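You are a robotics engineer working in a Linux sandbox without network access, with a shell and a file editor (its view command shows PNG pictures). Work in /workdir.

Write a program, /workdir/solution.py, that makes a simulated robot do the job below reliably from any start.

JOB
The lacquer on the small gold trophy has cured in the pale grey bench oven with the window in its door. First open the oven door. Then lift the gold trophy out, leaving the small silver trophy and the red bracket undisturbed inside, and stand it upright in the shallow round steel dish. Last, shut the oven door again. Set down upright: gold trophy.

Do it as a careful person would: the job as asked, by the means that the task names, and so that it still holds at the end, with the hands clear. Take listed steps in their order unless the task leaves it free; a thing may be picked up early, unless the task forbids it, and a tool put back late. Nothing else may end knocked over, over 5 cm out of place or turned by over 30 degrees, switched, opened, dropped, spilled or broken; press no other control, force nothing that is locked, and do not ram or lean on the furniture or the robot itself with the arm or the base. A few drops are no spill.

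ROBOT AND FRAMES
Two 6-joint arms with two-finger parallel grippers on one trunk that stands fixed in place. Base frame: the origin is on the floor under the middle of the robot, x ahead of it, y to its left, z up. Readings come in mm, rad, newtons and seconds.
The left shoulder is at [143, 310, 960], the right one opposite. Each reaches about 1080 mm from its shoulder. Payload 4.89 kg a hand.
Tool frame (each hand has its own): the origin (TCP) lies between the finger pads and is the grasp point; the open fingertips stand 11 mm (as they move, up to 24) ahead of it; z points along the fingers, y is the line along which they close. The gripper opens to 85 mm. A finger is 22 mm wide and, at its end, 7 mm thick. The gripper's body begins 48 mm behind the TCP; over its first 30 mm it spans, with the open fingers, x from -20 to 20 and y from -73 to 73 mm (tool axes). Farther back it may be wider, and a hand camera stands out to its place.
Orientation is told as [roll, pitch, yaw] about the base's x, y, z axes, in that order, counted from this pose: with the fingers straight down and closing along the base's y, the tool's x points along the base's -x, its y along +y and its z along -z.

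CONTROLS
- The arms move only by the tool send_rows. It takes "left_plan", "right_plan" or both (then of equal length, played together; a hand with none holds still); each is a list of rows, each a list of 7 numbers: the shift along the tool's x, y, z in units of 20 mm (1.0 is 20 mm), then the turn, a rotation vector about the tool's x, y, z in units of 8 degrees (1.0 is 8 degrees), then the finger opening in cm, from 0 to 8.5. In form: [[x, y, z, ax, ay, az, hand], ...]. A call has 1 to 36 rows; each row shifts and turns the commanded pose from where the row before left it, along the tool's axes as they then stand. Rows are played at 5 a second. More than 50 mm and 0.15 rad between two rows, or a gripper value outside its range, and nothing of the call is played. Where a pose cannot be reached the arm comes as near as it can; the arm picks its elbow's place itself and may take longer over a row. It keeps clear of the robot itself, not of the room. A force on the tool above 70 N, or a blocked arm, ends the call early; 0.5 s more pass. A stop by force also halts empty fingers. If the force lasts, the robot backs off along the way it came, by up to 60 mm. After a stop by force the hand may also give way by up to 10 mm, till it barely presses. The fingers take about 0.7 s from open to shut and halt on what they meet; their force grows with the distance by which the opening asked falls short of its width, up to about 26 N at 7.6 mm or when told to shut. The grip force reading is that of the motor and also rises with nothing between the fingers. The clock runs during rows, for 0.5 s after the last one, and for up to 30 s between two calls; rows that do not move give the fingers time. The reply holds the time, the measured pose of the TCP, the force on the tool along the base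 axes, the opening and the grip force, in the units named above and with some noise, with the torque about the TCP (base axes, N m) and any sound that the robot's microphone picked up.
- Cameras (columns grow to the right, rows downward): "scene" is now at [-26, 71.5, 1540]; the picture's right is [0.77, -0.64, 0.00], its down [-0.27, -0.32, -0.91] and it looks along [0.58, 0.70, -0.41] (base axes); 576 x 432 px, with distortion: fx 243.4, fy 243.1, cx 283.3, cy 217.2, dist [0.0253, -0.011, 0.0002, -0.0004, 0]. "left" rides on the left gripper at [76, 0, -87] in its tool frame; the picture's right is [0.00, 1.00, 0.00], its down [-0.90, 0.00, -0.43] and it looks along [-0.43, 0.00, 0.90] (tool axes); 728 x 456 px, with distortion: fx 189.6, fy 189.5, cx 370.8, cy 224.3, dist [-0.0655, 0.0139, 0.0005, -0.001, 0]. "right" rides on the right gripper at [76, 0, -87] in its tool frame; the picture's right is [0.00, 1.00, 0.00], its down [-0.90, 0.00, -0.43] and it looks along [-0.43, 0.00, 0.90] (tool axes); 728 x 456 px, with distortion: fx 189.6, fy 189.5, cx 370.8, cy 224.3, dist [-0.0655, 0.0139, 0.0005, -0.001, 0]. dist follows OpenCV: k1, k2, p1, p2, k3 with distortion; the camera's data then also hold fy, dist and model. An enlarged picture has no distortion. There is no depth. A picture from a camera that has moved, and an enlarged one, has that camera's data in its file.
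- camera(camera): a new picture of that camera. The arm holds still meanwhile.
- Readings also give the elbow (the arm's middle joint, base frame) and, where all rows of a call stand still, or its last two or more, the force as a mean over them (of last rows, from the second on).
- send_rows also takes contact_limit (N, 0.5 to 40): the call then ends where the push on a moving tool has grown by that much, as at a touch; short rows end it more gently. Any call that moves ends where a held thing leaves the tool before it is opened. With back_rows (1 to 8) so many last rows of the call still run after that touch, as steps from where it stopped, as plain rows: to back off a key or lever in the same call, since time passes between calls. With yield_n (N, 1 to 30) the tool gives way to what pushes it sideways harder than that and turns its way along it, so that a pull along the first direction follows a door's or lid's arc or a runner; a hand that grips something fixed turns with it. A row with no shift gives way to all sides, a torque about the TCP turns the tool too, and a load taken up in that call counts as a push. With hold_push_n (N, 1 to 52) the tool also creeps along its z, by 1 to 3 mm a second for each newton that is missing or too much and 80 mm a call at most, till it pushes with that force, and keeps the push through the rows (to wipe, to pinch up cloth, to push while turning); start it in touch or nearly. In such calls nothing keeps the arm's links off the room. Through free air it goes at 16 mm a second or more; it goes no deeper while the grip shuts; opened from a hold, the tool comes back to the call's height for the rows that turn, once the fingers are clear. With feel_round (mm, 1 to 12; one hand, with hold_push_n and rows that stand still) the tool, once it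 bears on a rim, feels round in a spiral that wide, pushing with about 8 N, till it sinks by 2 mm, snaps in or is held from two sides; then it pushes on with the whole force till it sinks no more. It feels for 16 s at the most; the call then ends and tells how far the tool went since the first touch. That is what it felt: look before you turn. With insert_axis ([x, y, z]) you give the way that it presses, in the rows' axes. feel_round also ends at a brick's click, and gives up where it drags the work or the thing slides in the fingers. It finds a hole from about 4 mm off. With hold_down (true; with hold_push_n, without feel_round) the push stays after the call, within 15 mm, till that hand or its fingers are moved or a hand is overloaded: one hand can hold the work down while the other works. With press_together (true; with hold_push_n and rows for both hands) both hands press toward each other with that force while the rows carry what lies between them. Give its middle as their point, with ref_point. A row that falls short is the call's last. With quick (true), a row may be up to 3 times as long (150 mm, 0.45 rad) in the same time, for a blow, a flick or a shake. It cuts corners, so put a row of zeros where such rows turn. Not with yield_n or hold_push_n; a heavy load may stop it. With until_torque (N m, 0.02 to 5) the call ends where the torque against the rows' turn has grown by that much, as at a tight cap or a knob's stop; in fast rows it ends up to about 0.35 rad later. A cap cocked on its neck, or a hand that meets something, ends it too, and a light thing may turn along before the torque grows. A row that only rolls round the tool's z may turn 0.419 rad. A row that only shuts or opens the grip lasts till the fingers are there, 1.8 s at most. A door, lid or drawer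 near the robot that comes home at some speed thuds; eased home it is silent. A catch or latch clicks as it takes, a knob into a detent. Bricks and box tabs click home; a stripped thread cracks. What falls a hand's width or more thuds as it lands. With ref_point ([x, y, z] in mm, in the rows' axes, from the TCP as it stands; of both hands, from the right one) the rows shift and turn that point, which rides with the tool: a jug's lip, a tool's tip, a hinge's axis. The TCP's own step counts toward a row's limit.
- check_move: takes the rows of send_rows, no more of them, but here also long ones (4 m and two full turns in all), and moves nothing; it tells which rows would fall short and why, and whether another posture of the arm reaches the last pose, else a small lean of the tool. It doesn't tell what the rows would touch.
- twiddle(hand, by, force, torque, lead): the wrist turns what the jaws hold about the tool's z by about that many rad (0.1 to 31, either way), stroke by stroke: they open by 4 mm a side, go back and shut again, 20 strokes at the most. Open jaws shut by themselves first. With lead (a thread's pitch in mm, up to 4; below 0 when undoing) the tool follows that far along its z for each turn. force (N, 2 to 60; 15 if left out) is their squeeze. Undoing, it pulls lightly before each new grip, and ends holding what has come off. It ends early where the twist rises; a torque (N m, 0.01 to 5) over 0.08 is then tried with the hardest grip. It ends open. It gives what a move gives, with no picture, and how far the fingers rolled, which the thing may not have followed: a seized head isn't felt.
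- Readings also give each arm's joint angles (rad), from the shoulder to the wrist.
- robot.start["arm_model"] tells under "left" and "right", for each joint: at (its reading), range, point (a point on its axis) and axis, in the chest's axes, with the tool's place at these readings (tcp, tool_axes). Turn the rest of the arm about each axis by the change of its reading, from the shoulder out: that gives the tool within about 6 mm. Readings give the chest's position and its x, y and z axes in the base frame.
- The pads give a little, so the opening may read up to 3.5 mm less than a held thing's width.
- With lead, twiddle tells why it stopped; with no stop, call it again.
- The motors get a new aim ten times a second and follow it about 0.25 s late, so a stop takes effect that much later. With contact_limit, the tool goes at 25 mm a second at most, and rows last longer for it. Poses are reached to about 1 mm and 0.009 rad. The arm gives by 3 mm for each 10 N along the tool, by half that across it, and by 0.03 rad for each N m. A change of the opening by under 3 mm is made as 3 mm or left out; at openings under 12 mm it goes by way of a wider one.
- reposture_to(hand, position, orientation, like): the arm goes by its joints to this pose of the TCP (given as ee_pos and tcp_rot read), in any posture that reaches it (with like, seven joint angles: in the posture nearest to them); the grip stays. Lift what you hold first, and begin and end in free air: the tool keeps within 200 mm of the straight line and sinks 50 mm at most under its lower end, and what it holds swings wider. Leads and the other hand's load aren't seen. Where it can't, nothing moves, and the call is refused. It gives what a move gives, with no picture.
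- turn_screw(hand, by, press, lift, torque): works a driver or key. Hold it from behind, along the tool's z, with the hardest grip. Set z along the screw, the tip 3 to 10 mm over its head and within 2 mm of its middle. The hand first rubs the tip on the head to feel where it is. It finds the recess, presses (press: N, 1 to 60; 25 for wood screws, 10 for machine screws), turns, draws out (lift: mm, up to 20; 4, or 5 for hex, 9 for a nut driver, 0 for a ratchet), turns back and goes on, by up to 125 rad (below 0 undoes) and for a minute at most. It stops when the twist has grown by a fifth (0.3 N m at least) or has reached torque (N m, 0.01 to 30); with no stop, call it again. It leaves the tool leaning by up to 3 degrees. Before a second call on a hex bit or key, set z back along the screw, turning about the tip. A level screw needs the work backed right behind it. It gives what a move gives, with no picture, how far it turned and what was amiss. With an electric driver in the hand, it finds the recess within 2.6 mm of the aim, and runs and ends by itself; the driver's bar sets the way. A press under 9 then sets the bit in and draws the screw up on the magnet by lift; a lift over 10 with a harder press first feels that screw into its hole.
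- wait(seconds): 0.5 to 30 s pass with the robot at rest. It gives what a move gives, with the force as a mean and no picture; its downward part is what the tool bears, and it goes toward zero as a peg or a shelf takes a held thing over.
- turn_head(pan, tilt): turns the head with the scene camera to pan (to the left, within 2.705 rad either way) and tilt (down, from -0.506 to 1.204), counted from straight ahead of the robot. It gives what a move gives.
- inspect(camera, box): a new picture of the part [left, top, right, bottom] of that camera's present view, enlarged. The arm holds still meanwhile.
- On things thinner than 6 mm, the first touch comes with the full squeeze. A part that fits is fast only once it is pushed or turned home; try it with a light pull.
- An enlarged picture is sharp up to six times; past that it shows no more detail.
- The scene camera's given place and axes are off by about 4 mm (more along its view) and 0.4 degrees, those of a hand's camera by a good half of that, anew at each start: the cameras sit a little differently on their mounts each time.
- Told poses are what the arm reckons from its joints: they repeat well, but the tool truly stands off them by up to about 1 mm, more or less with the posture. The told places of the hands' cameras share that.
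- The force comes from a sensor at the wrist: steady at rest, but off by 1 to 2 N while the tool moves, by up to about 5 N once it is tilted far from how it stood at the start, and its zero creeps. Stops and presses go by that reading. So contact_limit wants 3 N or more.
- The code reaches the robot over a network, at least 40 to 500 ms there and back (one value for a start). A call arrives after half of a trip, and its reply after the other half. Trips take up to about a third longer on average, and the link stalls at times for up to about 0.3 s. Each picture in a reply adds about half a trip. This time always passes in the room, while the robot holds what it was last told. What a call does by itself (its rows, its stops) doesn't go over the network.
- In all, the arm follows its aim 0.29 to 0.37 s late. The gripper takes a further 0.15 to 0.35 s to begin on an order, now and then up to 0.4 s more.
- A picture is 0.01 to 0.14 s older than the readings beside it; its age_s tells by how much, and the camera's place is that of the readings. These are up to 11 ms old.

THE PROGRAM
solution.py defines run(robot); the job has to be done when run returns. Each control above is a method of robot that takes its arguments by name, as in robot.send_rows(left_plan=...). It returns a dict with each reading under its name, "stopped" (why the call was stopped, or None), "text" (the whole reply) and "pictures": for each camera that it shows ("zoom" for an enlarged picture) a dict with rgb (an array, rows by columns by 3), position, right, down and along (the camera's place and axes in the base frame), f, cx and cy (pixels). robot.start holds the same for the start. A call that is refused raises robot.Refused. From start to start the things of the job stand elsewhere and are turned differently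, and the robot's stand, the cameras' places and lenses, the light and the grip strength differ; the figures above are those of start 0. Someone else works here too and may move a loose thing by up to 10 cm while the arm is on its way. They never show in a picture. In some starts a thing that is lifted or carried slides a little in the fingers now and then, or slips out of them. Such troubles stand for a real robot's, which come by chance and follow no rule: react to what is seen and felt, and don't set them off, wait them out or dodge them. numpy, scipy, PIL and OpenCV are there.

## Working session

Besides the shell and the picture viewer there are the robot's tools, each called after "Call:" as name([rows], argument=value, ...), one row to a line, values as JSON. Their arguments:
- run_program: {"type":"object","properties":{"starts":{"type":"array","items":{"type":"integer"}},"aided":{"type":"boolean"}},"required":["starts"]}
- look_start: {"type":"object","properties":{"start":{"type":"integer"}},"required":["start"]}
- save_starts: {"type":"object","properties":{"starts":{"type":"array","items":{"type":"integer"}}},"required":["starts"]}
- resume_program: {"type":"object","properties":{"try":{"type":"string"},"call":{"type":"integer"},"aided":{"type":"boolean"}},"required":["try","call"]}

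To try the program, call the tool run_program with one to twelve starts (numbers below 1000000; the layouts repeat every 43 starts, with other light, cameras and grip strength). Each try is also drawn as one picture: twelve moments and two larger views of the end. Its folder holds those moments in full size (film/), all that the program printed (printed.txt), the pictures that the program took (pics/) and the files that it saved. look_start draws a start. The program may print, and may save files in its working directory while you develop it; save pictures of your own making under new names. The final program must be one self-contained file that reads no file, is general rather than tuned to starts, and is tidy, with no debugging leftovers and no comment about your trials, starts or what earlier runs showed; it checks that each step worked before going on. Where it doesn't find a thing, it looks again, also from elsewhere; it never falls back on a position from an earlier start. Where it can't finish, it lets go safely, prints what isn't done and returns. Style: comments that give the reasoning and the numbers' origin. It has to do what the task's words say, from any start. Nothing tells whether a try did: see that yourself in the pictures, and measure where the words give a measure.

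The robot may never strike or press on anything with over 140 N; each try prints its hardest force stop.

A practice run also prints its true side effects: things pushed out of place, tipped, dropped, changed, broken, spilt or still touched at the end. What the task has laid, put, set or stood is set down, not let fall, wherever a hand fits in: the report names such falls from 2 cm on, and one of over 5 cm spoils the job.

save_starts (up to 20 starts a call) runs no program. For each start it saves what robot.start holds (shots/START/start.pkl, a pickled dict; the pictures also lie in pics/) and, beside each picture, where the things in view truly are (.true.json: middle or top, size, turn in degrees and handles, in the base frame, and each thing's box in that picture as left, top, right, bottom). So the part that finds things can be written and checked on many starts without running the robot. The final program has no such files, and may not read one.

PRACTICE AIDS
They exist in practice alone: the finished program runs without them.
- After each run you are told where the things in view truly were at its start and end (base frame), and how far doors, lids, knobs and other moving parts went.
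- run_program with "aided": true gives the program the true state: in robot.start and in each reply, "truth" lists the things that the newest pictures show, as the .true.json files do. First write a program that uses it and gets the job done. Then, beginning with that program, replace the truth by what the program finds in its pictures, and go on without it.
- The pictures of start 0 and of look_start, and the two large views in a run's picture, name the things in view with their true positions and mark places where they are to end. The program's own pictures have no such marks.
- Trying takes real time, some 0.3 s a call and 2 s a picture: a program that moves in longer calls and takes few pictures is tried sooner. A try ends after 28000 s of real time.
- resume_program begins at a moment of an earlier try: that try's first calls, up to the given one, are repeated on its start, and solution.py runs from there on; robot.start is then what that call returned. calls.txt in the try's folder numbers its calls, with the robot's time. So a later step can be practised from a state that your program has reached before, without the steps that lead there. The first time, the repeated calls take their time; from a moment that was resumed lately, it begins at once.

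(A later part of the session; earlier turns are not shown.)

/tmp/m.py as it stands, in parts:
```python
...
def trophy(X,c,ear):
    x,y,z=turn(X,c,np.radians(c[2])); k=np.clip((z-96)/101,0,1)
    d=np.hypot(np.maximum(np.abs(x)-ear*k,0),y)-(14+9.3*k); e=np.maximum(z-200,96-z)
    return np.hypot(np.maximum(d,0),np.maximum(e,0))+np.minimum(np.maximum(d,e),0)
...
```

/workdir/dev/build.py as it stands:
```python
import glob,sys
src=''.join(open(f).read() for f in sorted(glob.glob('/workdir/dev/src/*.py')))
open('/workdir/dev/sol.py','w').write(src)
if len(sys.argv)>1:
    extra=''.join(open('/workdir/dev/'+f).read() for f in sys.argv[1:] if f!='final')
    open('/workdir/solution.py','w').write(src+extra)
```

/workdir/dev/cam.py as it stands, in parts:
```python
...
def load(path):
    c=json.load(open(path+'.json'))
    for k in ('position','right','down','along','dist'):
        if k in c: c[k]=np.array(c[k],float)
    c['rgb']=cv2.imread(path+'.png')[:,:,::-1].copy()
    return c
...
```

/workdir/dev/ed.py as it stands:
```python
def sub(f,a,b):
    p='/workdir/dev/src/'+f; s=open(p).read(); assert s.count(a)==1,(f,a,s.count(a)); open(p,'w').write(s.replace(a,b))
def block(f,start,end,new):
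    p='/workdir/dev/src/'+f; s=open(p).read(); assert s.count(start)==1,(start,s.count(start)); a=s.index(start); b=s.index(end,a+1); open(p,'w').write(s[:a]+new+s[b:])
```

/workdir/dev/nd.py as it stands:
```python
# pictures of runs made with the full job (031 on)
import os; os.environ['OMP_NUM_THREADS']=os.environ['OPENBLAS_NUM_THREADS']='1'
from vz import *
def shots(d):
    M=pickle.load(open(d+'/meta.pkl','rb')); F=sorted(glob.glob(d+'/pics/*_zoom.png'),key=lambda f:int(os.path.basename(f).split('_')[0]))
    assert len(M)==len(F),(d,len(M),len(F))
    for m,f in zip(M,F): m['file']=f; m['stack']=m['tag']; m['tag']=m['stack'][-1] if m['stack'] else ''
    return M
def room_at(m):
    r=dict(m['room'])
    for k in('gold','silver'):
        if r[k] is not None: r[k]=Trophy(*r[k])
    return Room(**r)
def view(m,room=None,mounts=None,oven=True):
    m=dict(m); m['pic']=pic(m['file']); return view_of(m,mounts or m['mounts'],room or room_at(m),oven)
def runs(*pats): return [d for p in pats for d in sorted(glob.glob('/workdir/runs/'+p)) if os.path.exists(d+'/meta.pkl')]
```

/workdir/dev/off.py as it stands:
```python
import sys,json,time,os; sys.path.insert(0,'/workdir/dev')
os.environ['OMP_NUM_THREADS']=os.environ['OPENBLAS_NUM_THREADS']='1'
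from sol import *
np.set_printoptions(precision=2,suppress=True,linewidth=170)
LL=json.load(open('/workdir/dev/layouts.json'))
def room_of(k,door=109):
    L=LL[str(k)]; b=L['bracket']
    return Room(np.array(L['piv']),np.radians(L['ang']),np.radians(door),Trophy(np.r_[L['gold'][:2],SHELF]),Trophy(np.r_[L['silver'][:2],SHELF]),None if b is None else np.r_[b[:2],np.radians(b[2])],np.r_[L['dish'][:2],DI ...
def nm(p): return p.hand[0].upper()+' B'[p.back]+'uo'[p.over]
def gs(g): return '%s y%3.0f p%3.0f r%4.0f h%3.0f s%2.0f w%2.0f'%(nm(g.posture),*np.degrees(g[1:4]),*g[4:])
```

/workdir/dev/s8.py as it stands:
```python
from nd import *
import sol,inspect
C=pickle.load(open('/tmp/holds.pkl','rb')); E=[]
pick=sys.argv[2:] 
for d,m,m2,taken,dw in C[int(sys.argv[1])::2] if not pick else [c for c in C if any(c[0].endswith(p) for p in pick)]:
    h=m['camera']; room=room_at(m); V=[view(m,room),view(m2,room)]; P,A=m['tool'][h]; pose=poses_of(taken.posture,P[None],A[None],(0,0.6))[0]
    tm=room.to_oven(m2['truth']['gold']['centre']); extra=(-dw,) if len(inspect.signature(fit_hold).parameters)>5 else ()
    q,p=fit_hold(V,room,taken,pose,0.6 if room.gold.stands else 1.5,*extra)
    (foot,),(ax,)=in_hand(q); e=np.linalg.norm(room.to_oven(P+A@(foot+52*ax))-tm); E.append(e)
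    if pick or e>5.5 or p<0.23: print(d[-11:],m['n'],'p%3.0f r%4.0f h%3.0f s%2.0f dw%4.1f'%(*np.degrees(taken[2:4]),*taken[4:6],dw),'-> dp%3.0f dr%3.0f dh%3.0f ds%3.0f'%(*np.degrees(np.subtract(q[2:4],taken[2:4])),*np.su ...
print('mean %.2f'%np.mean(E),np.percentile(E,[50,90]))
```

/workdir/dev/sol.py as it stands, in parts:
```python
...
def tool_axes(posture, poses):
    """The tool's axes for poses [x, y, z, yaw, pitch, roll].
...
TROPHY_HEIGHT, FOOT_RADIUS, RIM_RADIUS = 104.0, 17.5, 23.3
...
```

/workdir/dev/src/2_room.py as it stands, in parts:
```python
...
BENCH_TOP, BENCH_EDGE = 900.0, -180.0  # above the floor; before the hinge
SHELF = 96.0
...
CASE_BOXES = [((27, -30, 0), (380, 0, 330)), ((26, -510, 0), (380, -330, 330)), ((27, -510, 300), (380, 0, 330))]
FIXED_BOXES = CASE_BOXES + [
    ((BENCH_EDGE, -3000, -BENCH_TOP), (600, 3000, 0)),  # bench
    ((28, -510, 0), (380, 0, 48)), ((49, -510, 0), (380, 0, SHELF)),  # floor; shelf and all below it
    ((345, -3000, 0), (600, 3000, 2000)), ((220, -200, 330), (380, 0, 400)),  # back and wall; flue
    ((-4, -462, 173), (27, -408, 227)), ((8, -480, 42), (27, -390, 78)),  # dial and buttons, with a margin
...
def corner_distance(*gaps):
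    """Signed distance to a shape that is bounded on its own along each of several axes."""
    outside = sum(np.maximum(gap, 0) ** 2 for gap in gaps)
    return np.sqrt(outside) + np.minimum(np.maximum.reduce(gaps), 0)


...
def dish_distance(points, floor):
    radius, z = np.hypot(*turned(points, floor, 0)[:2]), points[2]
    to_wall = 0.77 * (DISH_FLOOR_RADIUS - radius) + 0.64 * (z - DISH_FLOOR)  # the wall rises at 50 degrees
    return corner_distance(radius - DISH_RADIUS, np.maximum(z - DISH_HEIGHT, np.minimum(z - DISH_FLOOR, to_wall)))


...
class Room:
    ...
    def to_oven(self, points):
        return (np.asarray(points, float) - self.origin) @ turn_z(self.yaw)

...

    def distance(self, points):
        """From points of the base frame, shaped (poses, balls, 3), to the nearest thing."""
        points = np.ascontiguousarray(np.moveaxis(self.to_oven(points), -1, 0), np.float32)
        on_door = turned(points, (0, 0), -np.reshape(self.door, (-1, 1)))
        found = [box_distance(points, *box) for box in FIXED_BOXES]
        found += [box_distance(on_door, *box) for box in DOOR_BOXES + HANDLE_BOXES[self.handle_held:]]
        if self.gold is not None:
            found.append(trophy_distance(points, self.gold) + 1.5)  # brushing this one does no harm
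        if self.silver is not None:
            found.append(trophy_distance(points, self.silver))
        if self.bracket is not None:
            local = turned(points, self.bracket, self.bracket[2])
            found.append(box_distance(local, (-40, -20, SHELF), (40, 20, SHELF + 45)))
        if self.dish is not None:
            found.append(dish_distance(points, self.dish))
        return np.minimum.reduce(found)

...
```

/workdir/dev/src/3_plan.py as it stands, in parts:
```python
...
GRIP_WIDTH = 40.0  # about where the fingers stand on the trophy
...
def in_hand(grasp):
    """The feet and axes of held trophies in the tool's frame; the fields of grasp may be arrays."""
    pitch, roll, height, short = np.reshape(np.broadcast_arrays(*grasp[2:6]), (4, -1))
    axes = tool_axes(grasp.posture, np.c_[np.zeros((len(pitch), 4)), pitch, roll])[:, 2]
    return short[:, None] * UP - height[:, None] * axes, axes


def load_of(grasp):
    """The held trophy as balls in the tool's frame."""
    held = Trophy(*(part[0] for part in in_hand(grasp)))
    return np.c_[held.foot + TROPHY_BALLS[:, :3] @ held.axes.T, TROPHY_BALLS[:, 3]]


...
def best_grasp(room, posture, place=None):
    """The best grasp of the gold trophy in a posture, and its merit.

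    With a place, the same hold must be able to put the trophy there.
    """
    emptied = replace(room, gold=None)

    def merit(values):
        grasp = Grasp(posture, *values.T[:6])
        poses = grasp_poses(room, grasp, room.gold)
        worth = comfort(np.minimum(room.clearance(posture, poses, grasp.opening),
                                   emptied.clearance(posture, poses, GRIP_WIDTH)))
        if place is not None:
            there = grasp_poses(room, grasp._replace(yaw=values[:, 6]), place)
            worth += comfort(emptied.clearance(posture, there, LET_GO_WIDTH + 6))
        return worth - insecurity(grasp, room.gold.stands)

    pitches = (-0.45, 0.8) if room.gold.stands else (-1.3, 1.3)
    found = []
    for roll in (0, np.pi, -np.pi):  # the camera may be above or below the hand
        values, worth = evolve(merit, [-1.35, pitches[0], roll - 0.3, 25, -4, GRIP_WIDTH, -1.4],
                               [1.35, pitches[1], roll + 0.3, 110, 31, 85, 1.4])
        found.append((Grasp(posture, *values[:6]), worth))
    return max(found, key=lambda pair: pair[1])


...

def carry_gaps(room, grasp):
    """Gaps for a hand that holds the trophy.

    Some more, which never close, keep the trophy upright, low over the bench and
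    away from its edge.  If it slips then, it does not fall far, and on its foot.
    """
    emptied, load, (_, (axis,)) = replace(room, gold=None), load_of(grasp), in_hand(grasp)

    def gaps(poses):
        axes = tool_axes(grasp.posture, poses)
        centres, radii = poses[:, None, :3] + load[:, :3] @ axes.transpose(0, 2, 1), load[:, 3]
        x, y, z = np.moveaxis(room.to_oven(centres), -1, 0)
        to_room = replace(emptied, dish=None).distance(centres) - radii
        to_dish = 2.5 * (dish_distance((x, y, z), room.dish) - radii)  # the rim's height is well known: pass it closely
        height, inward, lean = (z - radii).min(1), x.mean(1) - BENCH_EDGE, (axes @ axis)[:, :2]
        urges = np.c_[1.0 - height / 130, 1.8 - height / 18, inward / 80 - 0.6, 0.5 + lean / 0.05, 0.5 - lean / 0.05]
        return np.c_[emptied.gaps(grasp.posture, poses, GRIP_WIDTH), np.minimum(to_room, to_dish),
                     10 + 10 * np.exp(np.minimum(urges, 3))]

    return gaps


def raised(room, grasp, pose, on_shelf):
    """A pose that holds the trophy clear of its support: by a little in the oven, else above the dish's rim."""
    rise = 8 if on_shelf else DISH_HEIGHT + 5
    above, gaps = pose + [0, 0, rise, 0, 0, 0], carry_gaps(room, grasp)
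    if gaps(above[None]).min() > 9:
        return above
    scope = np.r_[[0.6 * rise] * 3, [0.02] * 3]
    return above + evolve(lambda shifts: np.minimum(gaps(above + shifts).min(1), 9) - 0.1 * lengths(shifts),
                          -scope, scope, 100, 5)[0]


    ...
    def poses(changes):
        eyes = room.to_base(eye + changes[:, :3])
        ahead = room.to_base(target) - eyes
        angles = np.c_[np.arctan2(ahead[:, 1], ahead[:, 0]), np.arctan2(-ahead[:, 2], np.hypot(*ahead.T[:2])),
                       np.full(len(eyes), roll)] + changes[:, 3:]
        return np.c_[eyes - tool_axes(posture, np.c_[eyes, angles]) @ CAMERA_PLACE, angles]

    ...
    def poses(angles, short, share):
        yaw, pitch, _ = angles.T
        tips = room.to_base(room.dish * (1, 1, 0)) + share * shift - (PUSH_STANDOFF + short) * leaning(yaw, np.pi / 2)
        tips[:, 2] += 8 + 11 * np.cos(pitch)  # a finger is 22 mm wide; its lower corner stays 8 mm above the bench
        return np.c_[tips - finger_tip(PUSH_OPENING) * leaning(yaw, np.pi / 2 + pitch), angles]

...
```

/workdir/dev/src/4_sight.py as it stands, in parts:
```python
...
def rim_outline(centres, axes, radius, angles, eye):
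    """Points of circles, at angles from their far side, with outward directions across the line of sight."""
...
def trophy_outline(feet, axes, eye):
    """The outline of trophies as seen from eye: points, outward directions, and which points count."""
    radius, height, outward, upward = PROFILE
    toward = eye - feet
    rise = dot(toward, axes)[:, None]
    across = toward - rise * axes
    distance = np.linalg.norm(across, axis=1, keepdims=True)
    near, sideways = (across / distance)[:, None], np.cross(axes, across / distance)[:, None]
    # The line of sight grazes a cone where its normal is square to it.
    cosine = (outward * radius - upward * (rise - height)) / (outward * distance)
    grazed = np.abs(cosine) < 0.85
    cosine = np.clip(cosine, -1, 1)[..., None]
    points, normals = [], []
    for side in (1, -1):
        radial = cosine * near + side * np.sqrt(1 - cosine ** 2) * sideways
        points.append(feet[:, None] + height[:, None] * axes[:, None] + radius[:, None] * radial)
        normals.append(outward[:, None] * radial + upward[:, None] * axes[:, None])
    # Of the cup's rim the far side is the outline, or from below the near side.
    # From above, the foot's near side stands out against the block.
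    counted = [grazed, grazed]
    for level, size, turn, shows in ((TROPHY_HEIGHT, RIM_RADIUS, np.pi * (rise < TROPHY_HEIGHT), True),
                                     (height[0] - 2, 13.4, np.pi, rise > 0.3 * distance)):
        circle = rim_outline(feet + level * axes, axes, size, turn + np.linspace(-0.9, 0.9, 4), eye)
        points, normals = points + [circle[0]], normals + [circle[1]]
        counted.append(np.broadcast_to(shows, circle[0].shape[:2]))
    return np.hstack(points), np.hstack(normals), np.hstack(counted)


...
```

View /workdir/dev/v.png

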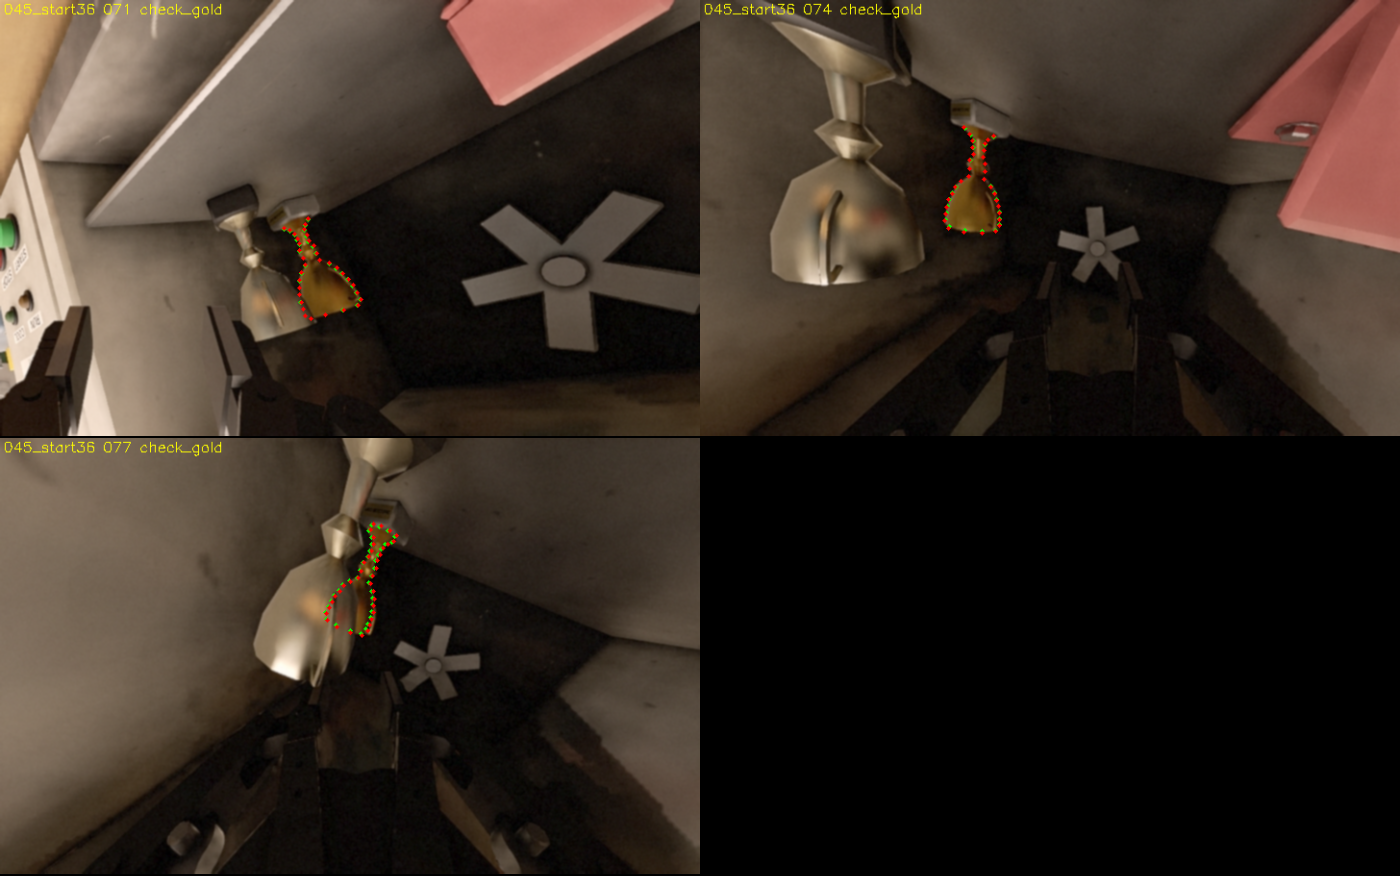

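```bash
cd /workdir/dev; rm -rf src_v3; cp -r src src_v3; cat r3.py; cat > e1.py <<'E'
from ed import *
R='/workdir/dev/src/2_room.py'; P='/workdir/dev/src/3_plan.py'
sub(R,'''    ((28, -510, 0), (380, 0, 48)), ((49, -510, 0), (380, 0, SHELF)),  # floor; shelf and all below it
''','''    ((28, -510, 0), (380, 0, 48)),  # floor
''')
sub(R,'''FIXED_BOXES = CASE_BOXES + [''','''SHELF_BOX = ((49, -510, 0), (380, 0, SHELF))  # with all below it
FIXED_BOXES = CASE_BOXES + [''')
sub(R,'''    def distance(self, points):''','''    def distance(self, points, with_shelf=True):''')
sub(R,'''for box in FIXED_BOXES]''','''for box in FIXED_BOXES + [SHELF_BOX] * with_shelf]''')
sub(P,'''110, 31, 85, 1.4]''','''110, 34, 85, 1.4]''')
block(P,'def carry_gaps(room, grasp):','def raised(','''def carry_gaps(room, grasp):
    """Gaps for a hand that holds the trophy.

    Some more, which never close, keep the trophy upright, low over shelf or bench and
    away from the bench's edge.  If it slips then, it does not fall far, and on its foot.
    """
    emptied, load, (_, (axis,)) = replace(room, gold=None), load_of(grasp), in_hand(grasp)
    (front, right, _), (_, left, _) = SHELF_BOX

    def gaps(poses):
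        axes = tool_axes(grasp.posture, poses)
        centres, radii = poses[:, None, :3] + load[:, :3] @ axes.transpose(0, 2, 1), load[:, 3]
        x, y, z = np.moveaxis(room.to_oven(centres), -1, 0)
        to_room = replace(emptied, dish=None).distance(centres, with_shelf=False) - radii
        # The heights of the shelf and of the dish's rim are well known, so these are passed closely.
        to_shelf = corner_distance(front - x - radii, np.maximum(right - y, y - left) - radii, 3 * (z - radii - SHELF))
        to_dish = 2.5 * (dish_distance((x, y, z), room.dish) - radii)
        inside = np.clip((x.mean(1) - front + 25) / 30, 0, 1) * (y.mean(1) > right)
        height = ((z - radii).min(1) - SHELF * inside) * (1 + 2 * inside)
        inward, lean = x.mean(1) - BENCH_EDGE, (axes @ axis)[:, :2]
        urges = np.c_[1.0 - height / 130, 1.8 - height / 18, inward / 80 - 0.6, 0.5 + lean / 0.05, 0.5 - lean / 0.05]
        return np.c_[emptied.gaps(grasp.posture, poses, GRIP_WIDTH), np.minimum.reduce([to_room, to_shelf, to_dish]),
                     10 + 10 * np.exp(np.minimum(urges, 3))]

    return gaps


''')
E
cat ed.py; python3 e1.py; python3 build.py; grep -n "def raised" -A3 src/3_plan.py | head
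```

```text
from off import *
for k in map(int,sys.argv[1:]):
    room=room_of(k,64 if k==0 else 109); room.parked={h:home_joints(Posture(h,False,False)) for h in SIDE}
    t0=time.time(); p=plan_fetch(room); g=p.grasp; W=p.way_out
    A=tool_axes(g.posture,W); (f,),(a,)=in_hand(g)
    F=room.to_oven(W[:,:3]+A@f); T=np.degrees(np.arccos(np.clip((A@a)[:,2],-1,1)))
    print(k,gs(g),'n',len(W),'room %.1f'%p.room,'%.0fs'%(time.time()-t0))
    print(' '.join('(%d,%d,%d|%d)'%(*x,t) for x,t in list(zip(F,T))[::3]),flush=True)
def sub(f,a,b):
    p='/workdir/dev/src/'+f; s=open(p).read(); assert s.count(a)==1,(f,a,s.count(a)); open(p,'w').write(s.replace(a,b))
def block(f,start,end,new):
    p='/workdir/dev/src/'+f; s=open(p).read(); assert s.count(start)==1,(start,s.count(start)); a=s.index(start); b=s.index(end,a+1); open(p,'w').write(s[:a]+new+s[b:])
372:def raised(room, grasp, pose, on_shelf):
373-    """A pose that holds the trophy clear of its support: by a little in the oven, else above the dish's rim."""
374-    rise = 8 if on_shelf else DISH_HEIGHT + 5
375-    above, gaps = pose + [0, 0, rise, 0, 0, 0], carry_gaps(room, grasp)Traceback (most recent call last):
  File "/workdir/dev/e1.py", line 3, in <module>
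    sub(R,'''    ((28, -510, 0), (380, 0, 48)), ((49, -510, 0), (380, 0, SHELF)),  # floor; shelf and all below it
    ~~~^^^^^^^^^^^^^^^^^^^^^^^^^^^^^^^^^^^^^^^^^^^^^^^^^^^^^^^^^^^^^^^^^^^^^^^^^^^^^^^^^^^^^^^^^^^^^^^^^^^^^^^^^^^
    ''','''    ((28, -510, 0), (380, 0, 48)),  # floor
    ^^^^^^^^^^^^^^^^^^^^^^^^^^^^^^^^^^^^^^^^^^^^^^^^^^
    ''')
    ^^^^
  File "/workdir/dev/ed.py", line 2, in sub
    p='/workdir/dev/src/'+f; s=open(p).read(); assert s.count(a)==1,(f,a,s.count(a)); open(p,'w').write(s.replace(a,b))
                               ~~~~^^^
FileNotFoundError: [Errno 2] No such file or directory: '/workdir/dev/src//workdir/dev/src/2_room.py'
```

```bash
cd /workdir/dev; sed -i "s#/workdir/dev/src/##g" e1.py; python3 e1.py; python3 build.py; ulimit -v 1400000; (python3 r3.py 9 14 20 1 > /tmp/a.txt & python3 r3.py 42 38 11 22 > /tmp/b.txt; wait); cat /tmp/a.txt /tmp/b.txt
```

```text
9 L u y 33 p 25 r  -0 h 80 s 6 w71 n 39 room 10.0 10s
(136,-101,104|0) (91,-108,106|2) (41,-117,111|0) (8,-126,107|0) (-14,-132,81|0) (-30,-145,48|0) (-46,-192,35|0) (-56,-248,36|0) (-66,-307,36|0) (-74,-368,36|0) (-77,-430,36|0) (-72,-492,37|0) (-60,-549,39|0)
14 R u y -1 p 17 r   1 h 96 s14 w77 n 54 room 9.5 16s
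(204,-139,102|0) (190,-155,106|5) (179,-194,106|7) (162,-227,108|15) (130,-239,108|15) (95,-241,108|11) (66,-230,108|0) (32,-222,112|0) (0,-221,100|0) (-18,-225,69|0) (-38,-249,39|0) (-59,-304,36|0) (-72,-362,36|0) (-76,-422,35|0) (-69,-481,36|0) (-49,-536,36|0) (-10,-578,37|0) (39,-591,40|0)
20 RBu y 23 p 17 r-176 h 46 s21 w69 n 22 room 9.4 24s
(253,-158,103|0) (247,-165,107|1) (237,-189,107|1) (213,-203,107|1) (188,-221,107|1) (165,-254,106|0) (118,-273,106|0) (60,-270,103|0)
1 R u y-10 p 26 r  -0 h 94 s 4 w85 n 34 room 10.0 7s
(81,-230,104|0) (47,-211,111|0) (11,-211,108|0) (-12,-215,83|0) (-30,-229,49|0) (-53,-278,36|0) (-69,-338,36|0) (-77,-401,35|0) (-75,-465,35|0) (-60,-527,36|0) (-30,-576,42|0) (20,-605,35|0)
42 L u y 23 p 15 r   4 h101 s10 w59 n 59 room 6.3 27s
(214,-157,99|1) (207,-162,107|4) (202,-176,107|9) (185,-182,108|15) (169,-184,110|22) (145,-188,110|26) (113,-198,109|23) (80,-203,109|18) (59,-215,108|7) (32,-228,112|0) (1,-231,101|0) (-17,-233,71|0) (-37,-250,38|0) (-60,-305,36|0) (-74,-364,36|0) (-81,-425,36|0) (-82,-488,36|0) (-77,-549,36|0) (-78,-609,41|0) (-95,-663,37|0)
38 RBo y-17 p-10 r  -0 h 94 s-1 w85 n 10 room 9.3 24s
(225,-247,103|0) (193,-198,107|1) (146,-158,106|0) (120,-130,104|0)
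11 R u y  8 p 26 r  -0 h 83 s 4 w85 n 40 room 10.0 5s
(107,-141,103|0) (60,-169,108|0) (41,-211,112|0) (7,-212,106|0) (-14,-216,79|0) (-33,-234,48|0) (-55,-285,36|0) (-68,-345,36|0) (-74,-408,35|0) (-73,-472,35|0) (-65,-534,36|0) (-51,-595,36|0) (-38,-652,42|0) (-24,-709,36|0)
22 RBu y 17 p 13 r  -1 h 90 s 0 w78 n 28 room 8.6 34s
(243,-155,104|0) (241,-175,108|3) (226,-195,108|4) (205,-209,107|2) (185,-214,105|3) (165,-212,105|4) (144,-214,105|4) (121,-226,105|6) (100,-248,106|3) (60,-270,104|0)
```

```bash
cd /workdir/dev; grep -l "holds.pkl" *.py; cat s7.py | head -30; cat s6.py | head -30
```

```text
s7.py
s8.py
from nd import *
import sol, importlib
C=[]
for d in runs('03[2-8]*','04[04-8]*'):
    try: M=shots(d)
    except AssertionError: continue
    taken=None
    for k,m in enumerate(M[:-1]):
        if m['tag']=='check_gold': taken=None
        if m['tag']!='check_hold' or m['camera']=='scene' or 'gold' not in M[k+1]['truth']: continue
        h=m['camera']; g=m['hold'][h]; g=Grasp(Posture(*g[0]),*g[1:])
        if taken is None:
            import re
            L=open(d+'/log.txt').read().split('\n'); i=[j for j,l in enumerate(L) if l.startswith('  #%d look'%m['n'])][0]
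            j=max(j for j in range(i) if re.match('>+ check_gold',L[j])); ws=[float(re.search(r' w (\S+)',l)[1]) for l in L[j:i] if ' send ' in l]
            w0=[w for w in ws if w<ws[0]-1.5]; w0=w0[0] if w0 else ws[-1]
            taken=g
        C.append((d,m,M[k+1],taken,m['width'][h]-w0))
pickle.dump(C,open('/tmp/holds.pkl','wb')); print(len(C))
from nd import *
import sol, sol_prev
for d in runs('03[2-8]*','04[04-8]*')[int(sys.argv[1])::2]:
    try: M=shots(d)
    except AssertionError: continue
    row=[]; taken=None; prev=-9
    for k,m in enumerate(M[:-1]):
        if m['tag']=='check_gold': taken=None
        if m['tag']!='check_hold' or m['camera']=='scene' or 'gold' not in M[k+1]['truth']: continue
        h=m['camera']; g=m['hold'][h]; g=Grasp(Posture(*g[0]),*g[1:]); taken=taken or g
        room=room_at(m); V=[view(m,room),view(M[k+1],room)]; P,A=m['tool'][h]; pose=poses_of(g.posture,P[None],A[None],(0,0.6))[0]
        tm=room.to_oven(M[k+1]['truth']['gold']['centre']); s=''
        for f in (sol_prev.fit_hold,sol.fit_hold):
            t=time.time(); q,p=f(V,room,taken,pose,0.6 if room.gold.stands else 1.5)
            (foot,),(ax,)=in_hand(q); e=np.linalg.norm(room.to_oven(P+A@(foot+52*ax))-tm)
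            tl=np.degrees(np.arccos((A@ax)[2]))-M[k+1]['truth']['gold'].get('tilt',0)
            s+='%.0f/%.0f(%.2f) '%(e,abs(tl),p)
        row.append(s)
    if row: print(d[-11:].replace('_start','/'),'| '.join(row[:5]),flush=True)
```

```bash
cd /workdir/dev; sed -i "s/'04\[04-8\]\*'/'04[04-9]*'/" s7.py; ulimit -v 1400000; python3 s7.py; (python3 s8.py 0 > /tmp/a.txt & python3 s8.py 1 > /tmp/b.txt; wait); cat /tmp/a.txt /tmp/b.txt > /tmp/old.txt; cut -c1-170 /tmp/old.txt
cat > e2.py <<'E'
from ed import *
sub('4_sight.py','''    return np.hstack(points), np.hstack(normals), np.hstack(counted)
''','''    points, normals, counted = np.hstack(points), np.hstack(normals), np.hstack(counted)
    # Looking into the cup, the whole rim is the outline, and it hides the rest.
    into, angles = (rise - TROPHY_HEIGHT > 3 * distance)[:, 0], np.linspace(-3, 3, counted.shape[1])
    points[into], normals[into] = rim_outline((feet + TROPHY_HEIGHT * axes)[into], axes[into], RIM_RADIUS, angles, eye)
    return points, normals, counted | into[:, None]
''')
E
python3 e2.py; python3 build.py; (python3 s8.py 0 > /tmp/a.txt & python3 s8.py 1 > /tmp/b.txt; wait); echo NEW; cat /tmp/a.txt /tmp/b.txt | cut -c1-170
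```

```text
223
032_start59 53 p 11 r 180 h 74 s18 dw-0.3 -> dp  3 dr  2 dh  1 ds  1 err 6 plain 0.36 true mid in tool [-21.  -1.  19.] tilt 7
033_start28 131 p 57 r-180 h 76 s 7 dw-2.4 -> dp -2 dr  2 dh-11 ds 18 err 8 plain 0.43 true mid in tool [10.  0. 28.] tilt 2
034_start14 54 p 23 r  -1 h 71 s13 dw-0.8 -> dp  1 dr  1 dh -7 ds  7 err 7 plain 0.41 true mid in tool [14. -0. 19.] tilt 6
035_start27 117 p 14 r   0 h 96 s 2 dw-0.3 -> dp -2 dr -2 dh -5 ds -3 err 7 plain 0.32 true mid in tool [-41.   1.  13.] tilt 3
036_start12 103 p -3 r  -0 h 96 s15 dw 0.0 -> dp -7 dr -1 dh -2 ds -1 err 7 plain 0.35 true mid in tool [-44.   1.  13.] tilt 4
046_start41 249 p -0 r  -1 h 59 s10 dw-6.4 -> dp -1 dr  1 dh  3 ds 15 err 19 plain 0.28 true mid in tool [-0. -1. 41.] tilt 87
048_start23 61 p 25 r-179 h 54 s 8 dw 4.9 -> dp  2 dr -0 dh -6 ds-11 err 24 plain 0.19 true mid in tool [ 19.   0. -21.] tilt 16
048_start23 69 p 25 r-179 h 54 s 8 dw-6.0 -> dp -4 dr -3 dh  1 ds -2 err 40 plain 0.21 true mid in tool [ 20.   1. -26.] tilt 17
048_start35 126 p 14 r  -0 h 95 s 2 dw-0.5 -> dp -2 dr -3 dh  7 ds -2 err 7 plain 0.31 true mid in tool [-54.  -1.  16.] tilt 1
/048_start6 122 p 14 r 181 h 56 s19 dw 3.2 -> dp -1 dr -2 dh 11 ds -9 err 21 plain 0.27 true mid in tool [-35.  -2.  18.] tilt 4
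/048_start6 142 p 14 r 181 h 56 s19 dw 3.2 -> dp -0 dr -2 dh 11 ds -8 err 20 plain 0.27 true mid in tool [-34.  -2.  18.] tilt 4
9_start1035 85 p  7 r 179 h 62 s 9 dw 7.3 -> dp  2 dr -3 dh  3 ds  6 err 34 plain 0.10 true mid in tool [-45.   1.   4.] tilt 24
9_start1035 95 p  7 r 179 h 62 s 9 dw 7.3 -> dp -7 dr  0 dh -4 ds  0 err 39 plain 0.12 true mid in tool [-45.   0.   3.] tilt 25
9_start1035 104 p  7 r 179 h 62 s 9 dw 7.3 -> dp -8 dr  0 dh -4 ds  0 err 39 plain 0.13 true mid in tool [-46.   1.   3.] tilt 25
9_start1035 117 p  7 r 179 h 62 s 9 dw 7.3 -> dp -2 dr -1 dh -1 ds  2 err 36 plain 0.10 true mid in tool [-45.   0.   4.] tilt 25
mean 4.40 [1.81 6.93]
033_start15 60 p-14 r  -0 h103 s16 dw 0.0 -> dp -1 dr  1 dh -0 ds  1 err 2 plain 0.21 true mid in tool [-50.  -1.   5.] tilt 0
033_start28 118 p 57 r-180 h 76 s 7 dw-2.4 -> dp -2 dr  0 dh-11 ds 18 err 7 plain 0.43 true mid in tool [10.  1. 29.] tilt 2
033_start28 134 p 57 r-180 h 76 s 7 dw-2.4 -> dp -3 dr  1 dh-11 ds 18 err 8 plain 0.43 true mid in tool [10.  0. 28.] tilt 3
/033_start8 79 p 27 r-180 h 82 s 5 dw 0.0 -> dp -2 dr  1 dh  2 ds  4 err 6 plain 0.29 true mid in tool [-27.  -1.  17.] tilt 5
/033_start8 85 p 27 r-180 h 82 s 5 dw-0.4 -> dp -3 dr  2 dh  2 ds  4 err 6 plain 0.32 true mid in tool [-26.  -1.  17.] tilt 15
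034_start14 51 p 23 r  -1 h 71 s13 dw-0.8 -> dp  1 dr  2 dh -7 ds  6 err 6 plain 0.52 true mid in tool [14.  0. 19.] tilt 4
046_start41 183 p  0 r 180 h 62 s11 dw 0.0 -> dp -4 dr  0 dh -2 ds -6 err 6 plain 0.32 true mid in tool [-11.  -0.   9.] tilt 82
048_start10 170 p 14 r  -0 h 95 s 2 dw 0.0 -> dp -2 dr  0 dh  0 ds -2 err 3 plain 0.23 true mid in tool [-41.  -0.  13.] tilt 2
048_start23 64 p 25 r-179 h 54 s 8 dw-6.0 -> dp -4 dr -3 dh  1 ds -3 err 40 plain 0.21 true mid in tool [ 20.   1. -26.] tilt 17
048_start23 72 p 25 r-179 h 54 s 8 dw-6.0 -> dp -3 dr -3 dh  1 ds -1 err 41 plain 0.19 true mid in tool [ 19.   1. -26.] tilt 14
/048_start6 132 p 14 r 181 h 56 s19 dw 3.2 -> dp -0 dr -2 dh 11 ds -8 err 20 plain 0.26 true mid in tool [-34.  -2.  18.] tilt 4
9_start1035 88 p  7 r 179 h 62 s 9 dw 7.3 -> dp -7 dr  0 dh -4 ds -0 err 39 plain 0.13 true mid in tool [-45.   0.   4.] tilt 25
9_start1035 97 p  7 r 179 h 62 s 9 dw 7.3 -> dp -6 dr -0 dh -4 ds  0 err 39 plain 0.12 true mid in tool [-45.   0.   3.] tilt 25
9_start1035 106 p  7 r 179 h 62 s 9 dw 7.3 -> dp -7 dr  1 dh -4 ds  0 err 39 plain 0.13 true mid in tool [-46.   1.   3.] tilt 25
mean 3.97 [1.93 5.53]
NEW
032_start59 53 p 11 r 180 h 74 s18 dw-0.3 -> dp 37 dr -0 dh  0 ds 16 err 32 plain 0.33 true mid in tool [-21.  -1.  19.] tilt 7
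033_start28 131 p 57 r-180 h 76 s 7 dw-2.4 -> dp -2 dr  2 dh-11 ds 18 err 8 plain 0.43 true mid in tool [10.  0. 28.] tilt 2
/033_start8 82 p 27 r-180 h 82 s 5 dw 0.0 -> dp  9 dr -1 dh  1 ds  6 err 11 plain 0.53 true mid in tool [-27.  -1.  17.] tilt 2
034_start12 64 p -3 r  -1 h 94 s15 dw 0.0 -> dp 37 dr  2 dh -2 ds-14 err 14 plain 0.41 true mid in tool [-41.  -1.  13.] tilt 2
034_start14 54 p 23 r  -1 h 71 s13 dw-0.8 -> dp  1 dr  1 dh -7 ds  7 err 7 plain 0.41 true mid in tool [14. -0. 19.] tilt 6
/034_start2 122 p  8 r  -0 h 74 s10 dw 0.0 -> dp 33 dr  0 dh  7 ds 17 err 31 plain 0.39 true mid in tool [-22.  -1.  15.] tilt 5
/035_start1 87 p 14 r   0 h 91 s 2 dw 0.0 -> dp 19 dr -3 dh  2 ds  3 err 16 plain 0.44 true mid in tool [-37.   1.  12.] tilt 1
035_start27 117 p 14 r   0 h 96 s 2 dw-0.3 -> dp 16 dr  1 dh -3 ds -8 err 7 plain 0.47 true mid in tool [-41.   1.  13.] tilt 3
036_start12 103 p -3 r  -0 h 96 s15 dw 0.0 -> dp 35 dr  1 dh -3 ds-16 err 12 plain 0.42 true mid in tool [-44.   1.  13.] tilt 4
036_start31 81 p  9 r  -0 h 87 s 6 dw 0.0 -> dp 26 dr  0 dh  5 ds  6 err 23 plain 0.46 true mid in tool [-34.  -0.  12.] tilt 1
038_start18 55 p 33 r-179 h 46 s16 dw-0.3 -> dp 12 dr -0 dh  1 ds  9 err 9 plain 0.34 true mid in tool [-4.  2. 17.] tilt 4
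038_start18 61 p 33 r-179 h 46 s16 dw-0.3 -> dp 12 dr  0 dh  2 ds  9 err 8 plain 0.35 true mid in tool [-3.  2. 17.] tilt 5
046_start41 174 p  0 r 180 h 62 s11 dw 0.0 -> dp 25 dr  0 dh  0 ds 12 err 18 plain 0.30 true mid in tool [-11.  -0.   9.] tilt 87
046_start41 249 p -0 r  -1 h 59 s10 dw-6.4 -> dp 27 dr  2 dh 13 ds-15 err 40 plain 0.20 true mid in tool [-0. -1. 41.] tilt 87
046_start41 301 p  1 r   0 h 61 s11 dw-1.0 -> dp 25 dr  3 dh  2 ds 17 err 24 plain 0.33 true mid in tool [ 4. -0. 10.] tilt 84
048_start10 167 p 14 r  -0 h 95 s 2 dw 0.0 -> dp 17 dr  1 dh -2 ds -6 err 8 plain 0.53 true mid in tool [-41.  -1.  12.] tilt 0
048_start12 111 p 21 r 180 h 59 s11 dw 0.0 -> dp 25 dr  3 dh -7 ds 13 err 12 plain 0.32 true mid in tool [-7. -0. 13.] tilt 1
048_start23 61 p 25 r-179 h 54 s 8 dw 4.9 -> dp  7 dr -3 dh 40 ds-12 err 68 plain 0.54 true mid in tool [ 19.   0. -21.] tilt 16
048_start23 69 p 25 r-179 h 54 s 8 dw-6.0 -> dp 22 dr -3 dh-38 ds 10 err 18 plain 0.27 true mid in tool [ 20.   1. -26.] tilt 17
048_start35 126 p 14 r  -0 h 95 s 2 dw-0.5 -> dp 16 dr  1 dh 11 ds -9 err 9 plain 0.39 true mid in tool [-54.  -1.  16.] tilt 1
/048_start6 54 p 14 r 181 h 56 s19 dw 1.6 -> dp 29 dr  3 dh 23 ds 13 err 29 plain 0.40 true mid in tool [-23.  -1.  21.] tilt 4
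/048_start6 70 p 14 r 181 h 56 s19 dw 3.5 -> dp 23 dr  1 dh 36 ds -5 err 17 plain 0.42 true mid in tool [-37.  -0.  22.] tilt 4
/048_start6 89 p 14 r 181 h 56 s19 dw 3.5 -> dp 23 dr -1 dh 38 ds -4 err 22 plain 0.47 true mid in tool [-36.  -2.  19.] tilt 2
/048_start6 102 p 14 r 181 h 56 s19 dw 3.2 -> dp 25 dr -1 dh 38 ds -3 err 24 plain 0.49 true mid in tool [-35.  -2.  18.] tilt 4
/048_start6 122 p 14 r 181 h 56 s19 dw 3.2 -> dp 26 dr -1 dh 37 ds -3 err 25 plain 0.48 true mid in tool [-35.  -2.  18.] tilt 4
/048_start6 142 p 14 r 181 h 56 s19 dw 3.2 -> dp 24 dr  0 dh 36 ds -3 err 23 plain 0.47 true mid in tool [-34.  -2.  18.] tilt 4
/048_start6 161 p 14 r 181 h 56 s19 dw 2.6 -> dp 25 dr -1 dh 32 ds  1 err 26 plain 0.44 true mid in tool [-29.  -0.  17.] tilt 3
/048_start6 175 p 14 r 181 h 56 s19 dw 2.6 -> dp 26 dr  0 dh 31 ds  0 err 25 plain 0.44 true mid in tool [-29.  -1.  16.] tilt 6
9_start1035 85 p  7 r 179 h 62 s 9 dw 7.3 -> dp 39 dr -0 dh 11 ds-18 err 30 plain 0.22 true mid in tool [-45.   1.   4.] tilt 24
9_start1035 95 p  7 r 179 h 62 s 9 dw 7.3 -> dp 40 dr -1 dh 13 ds-18 err 29 plain 0.21 true mid in tool [-45.   0.   3.] tilt 25
9_start1035 104 p  7 r 179 h 62 s 9 dw 7.3 -> dp 40 dr -3 dh 13 ds-18 err 30 plain 0.21 true mid in tool [-46.   1.   3.] tilt 25
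9_start1035 117 p  7 r 179 h 62 s 9 dw 7.3 -> dp 42 dr  1 dh 11 ds-17 err 31 plain 0.22 true mid in tool [-45.   0.   4.] tilt 25
mean 7.38 [ 2.12 24.8 ]
033_start15 60 p-14 r  -0 h103 s16 dw 0.0 -> dp -1 dr  1 dh -0 ds  1 err 2 plain 0.21 true mid in tool [-50.  -1.   5.] tilt 0
033_start28 118 p 57 r-180 h 76 s 7 dw-2.4 -> dp -2 dr  0 dh-11 ds 18 err 7 plain 0.43 true mid in tool [10.  1. 29.] tilt 2
033_start28 134 p 57 r-180 h 76 s 7 dw-2.4 -> dp -3 dr  1 dh-11 ds 18 err 8 plain 0.43 true mid in tool [10.  0. 28.] tilt 3
/033_start8 79 p 27 r-180 h 82 s 5 dw 0.0 -> dp 10 dr -3 dh  7 ds 12 err 22 plain 0.52 true mid in tool [-27.  -1.  17.] tilt 5
/033_start8 85 p 27 r-180 h 82 s 5 dw-0.4 -> dp  9 dr  2 dh  2 ds  7 err 14 plain 0.49 true mid in tool [-26.  -1.  17.] tilt 15
034_start14 51 p 23 r  -1 h 71 s13 dw-0.8 -> dp  1 dr  2 dh -7 ds  6 err 6 plain 0.52 true mid in tool [14.  0. 19.] tilt 4
/034_start2 125 p  8 r  -0 h 74 s10 dw 0.0 -> dp 33 dr  1 dh  7 ds 17 err 31 plain 0.39 true mid in tool [-22.  -0.  15.] tilt 3
/035_start1 90 p 14 r   0 h 91 s 2 dw 0.0 -> dp 17 dr -1 dh -4 ds -6 err 8 plain 0.43 true mid in tool [-37.   1.  11.] tilt 1
035_start27 114 p 14 r   0 h 96 s 2 dw 0.0 -> dp 17 dr  0 dh -4 ds -8 err 7 plain 0.47 true mid in tool [-41.  -0.  13.] tilt 1
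035_start31 81 p -4 r   2 h 65 s10 dw-0.9 -> dp 23 dr  2 dh -6 ds 11 err 12 plain 0.37 true mid in tool [12. -1. 12.] tilt 85
036_start31 78 p  9 r  -0 h 87 s 6 dw 0.0 -> dp 26 dr -3 dh  2 ds  5 err 19 plain 0.44 true mid in tool [-34.  -1.  12.] tilt 8
038_start18 58 p 33 r-179 h 46 s16 dw-0.3 -> dp 11 dr  1 dh  1 ds  0 err 9 plain 0.35 true mid in tool [-4.  1. 16.] tilt 2
038_start18 64 p 33 r-179 h 46 s16 dw-0.3 -> dp 14 dr  1 dh  3 ds 18 err 17 plain 0.38 true mid in tool [-4.  1. 16.] tilt 3
046_start41 136 p -5 r   1 h 57 s 8 dw 0.0 -> dp 25 dr  3 dh -5 ds 18 err 14 plain 0.34 true mid in tool [ 4. -1. 12.] tilt 86
046_start41 177 p  0 r 180 h 62 s11 dw 0.0 -> dp 23 dr -0 dh -4 ds  9 err 14 plain 0.31 true mid in tool [-11.   0.   9.] tilt 82
046_start41 183 p  0 r 180 h 62 s11 dw 0.0 -> dp 23 dr -0 dh -6 ds  9 err 14 plain 0.31 true mid in tool [-11.  -0.   9.] tilt 82
046_start41 298 p  1 r   0 h 61 s11 dw 0.0 -> dp 28 dr  1 dh -7 ds 13 err 18 plain 0.31 true mid in tool [ 8. -1.  8.] tilt 87
048_start10 170 p 14 r  -0 h 95 s 2 dw 0.0 -> dp 17 dr  3 dh -1 ds -8 err 7 plain 0.48 true mid in tool [-41.  -0.  13.] tilt 2
048_start23 64 p 25 r-179 h 54 s 8 dw-6.0 -> dp 23 dr -3 dh-38 ds  9 err 17 plain 0.27 true mid in tool [ 20.   1. -26.] tilt 17
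048_start23 72 p 25 r-179 h 54 s 8 dw-6.0 -> dp 23 dr -1 dh-37 ds 10 err 19 plain 0.26 true mid in tool [ 19.   1. -26.] tilt 14
048_start35 129 p 14 r  -0 h 95 s 2 dw-0.8 -> dp 16 dr  1 dh 10 ds-10 err 8 plain 0.39 true mid in tool [-54.  -1.  15.] tilt 3
/048_start6 61 p 14 r 181 h 56 s19 dw 3.5 -> dp 23 dr  0 dh 36 ds -5 err 17 plain 0.45 true mid in tool [-37.  -1.  21.] tilt 5
/048_start6 80 p 14 r 181 h 56 s19 dw 3.5 -> dp 23 dr  0 dh 36 ds -5 err 20 plain 0.44 true mid in tool [-36.  -1.  19.] tilt 2
/048_start6 99 p 14 r 181 h 56 s19 dw 3.5 -> dp 23 dr -1 dh 38 ds -3 err 23 plain 0.49 true mid in tool [-36.  -0.  18.] tilt 0
/048_start6 112 p 14 r 181 h 56 s19 dw 3.2 -> dp 24 dr -1 dh 37 ds -3 err 23 plain 0.51 true mid in tool [-35.  -2.  18.] tilt 4
/048_start6 132 p 14 r 181 h 56 s19 dw 3.2 -> dp 24 dr  0 dh 35 ds -4 err 22 plain 0.44 true mid in tool [-34.  -2.  18.] tilt 4
/048_start6 152 p 14 r 181 h 56 s19 dw 2.6 -> dp 25 dr  1 dh 33 ds -1 err 24 plain 0.45 true mid in tool [-31.  -1.  17.] tilt 3
/048_start6 165 p 14 r 181 h 56 s19 dw 2.6 -> dp 26 dr  3 dh 31 ds  2 err 27 plain 0.44 true mid in tool [-29.  -1.  17.] tilt 6
9_start1035 88 p  7 r 179 h 62 s 9 dw 7.3 -> dp 41 dr -2 dh 13 ds-18 err 30 plain 0.22 true mid in tool [-45.   0.   4.] tilt 25
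9_start1035 97 p  7 r 179 h 62 s 9 dw 7.3 -> dp 40 dr -1 dh 13 ds-18 err 29 plain 0.21 true mid in tool [-45.   0.   3.] tilt 25
9_start1035 106 p  7 r 179 h 62 s 9 dw 7.3 -> dp 42 dr -3 dh 11 ds-18 err 32 plain 0.22 true mid in tool [-46.   1.   3.] tilt 25
mean 5.88 [ 2.06 19.15]
```

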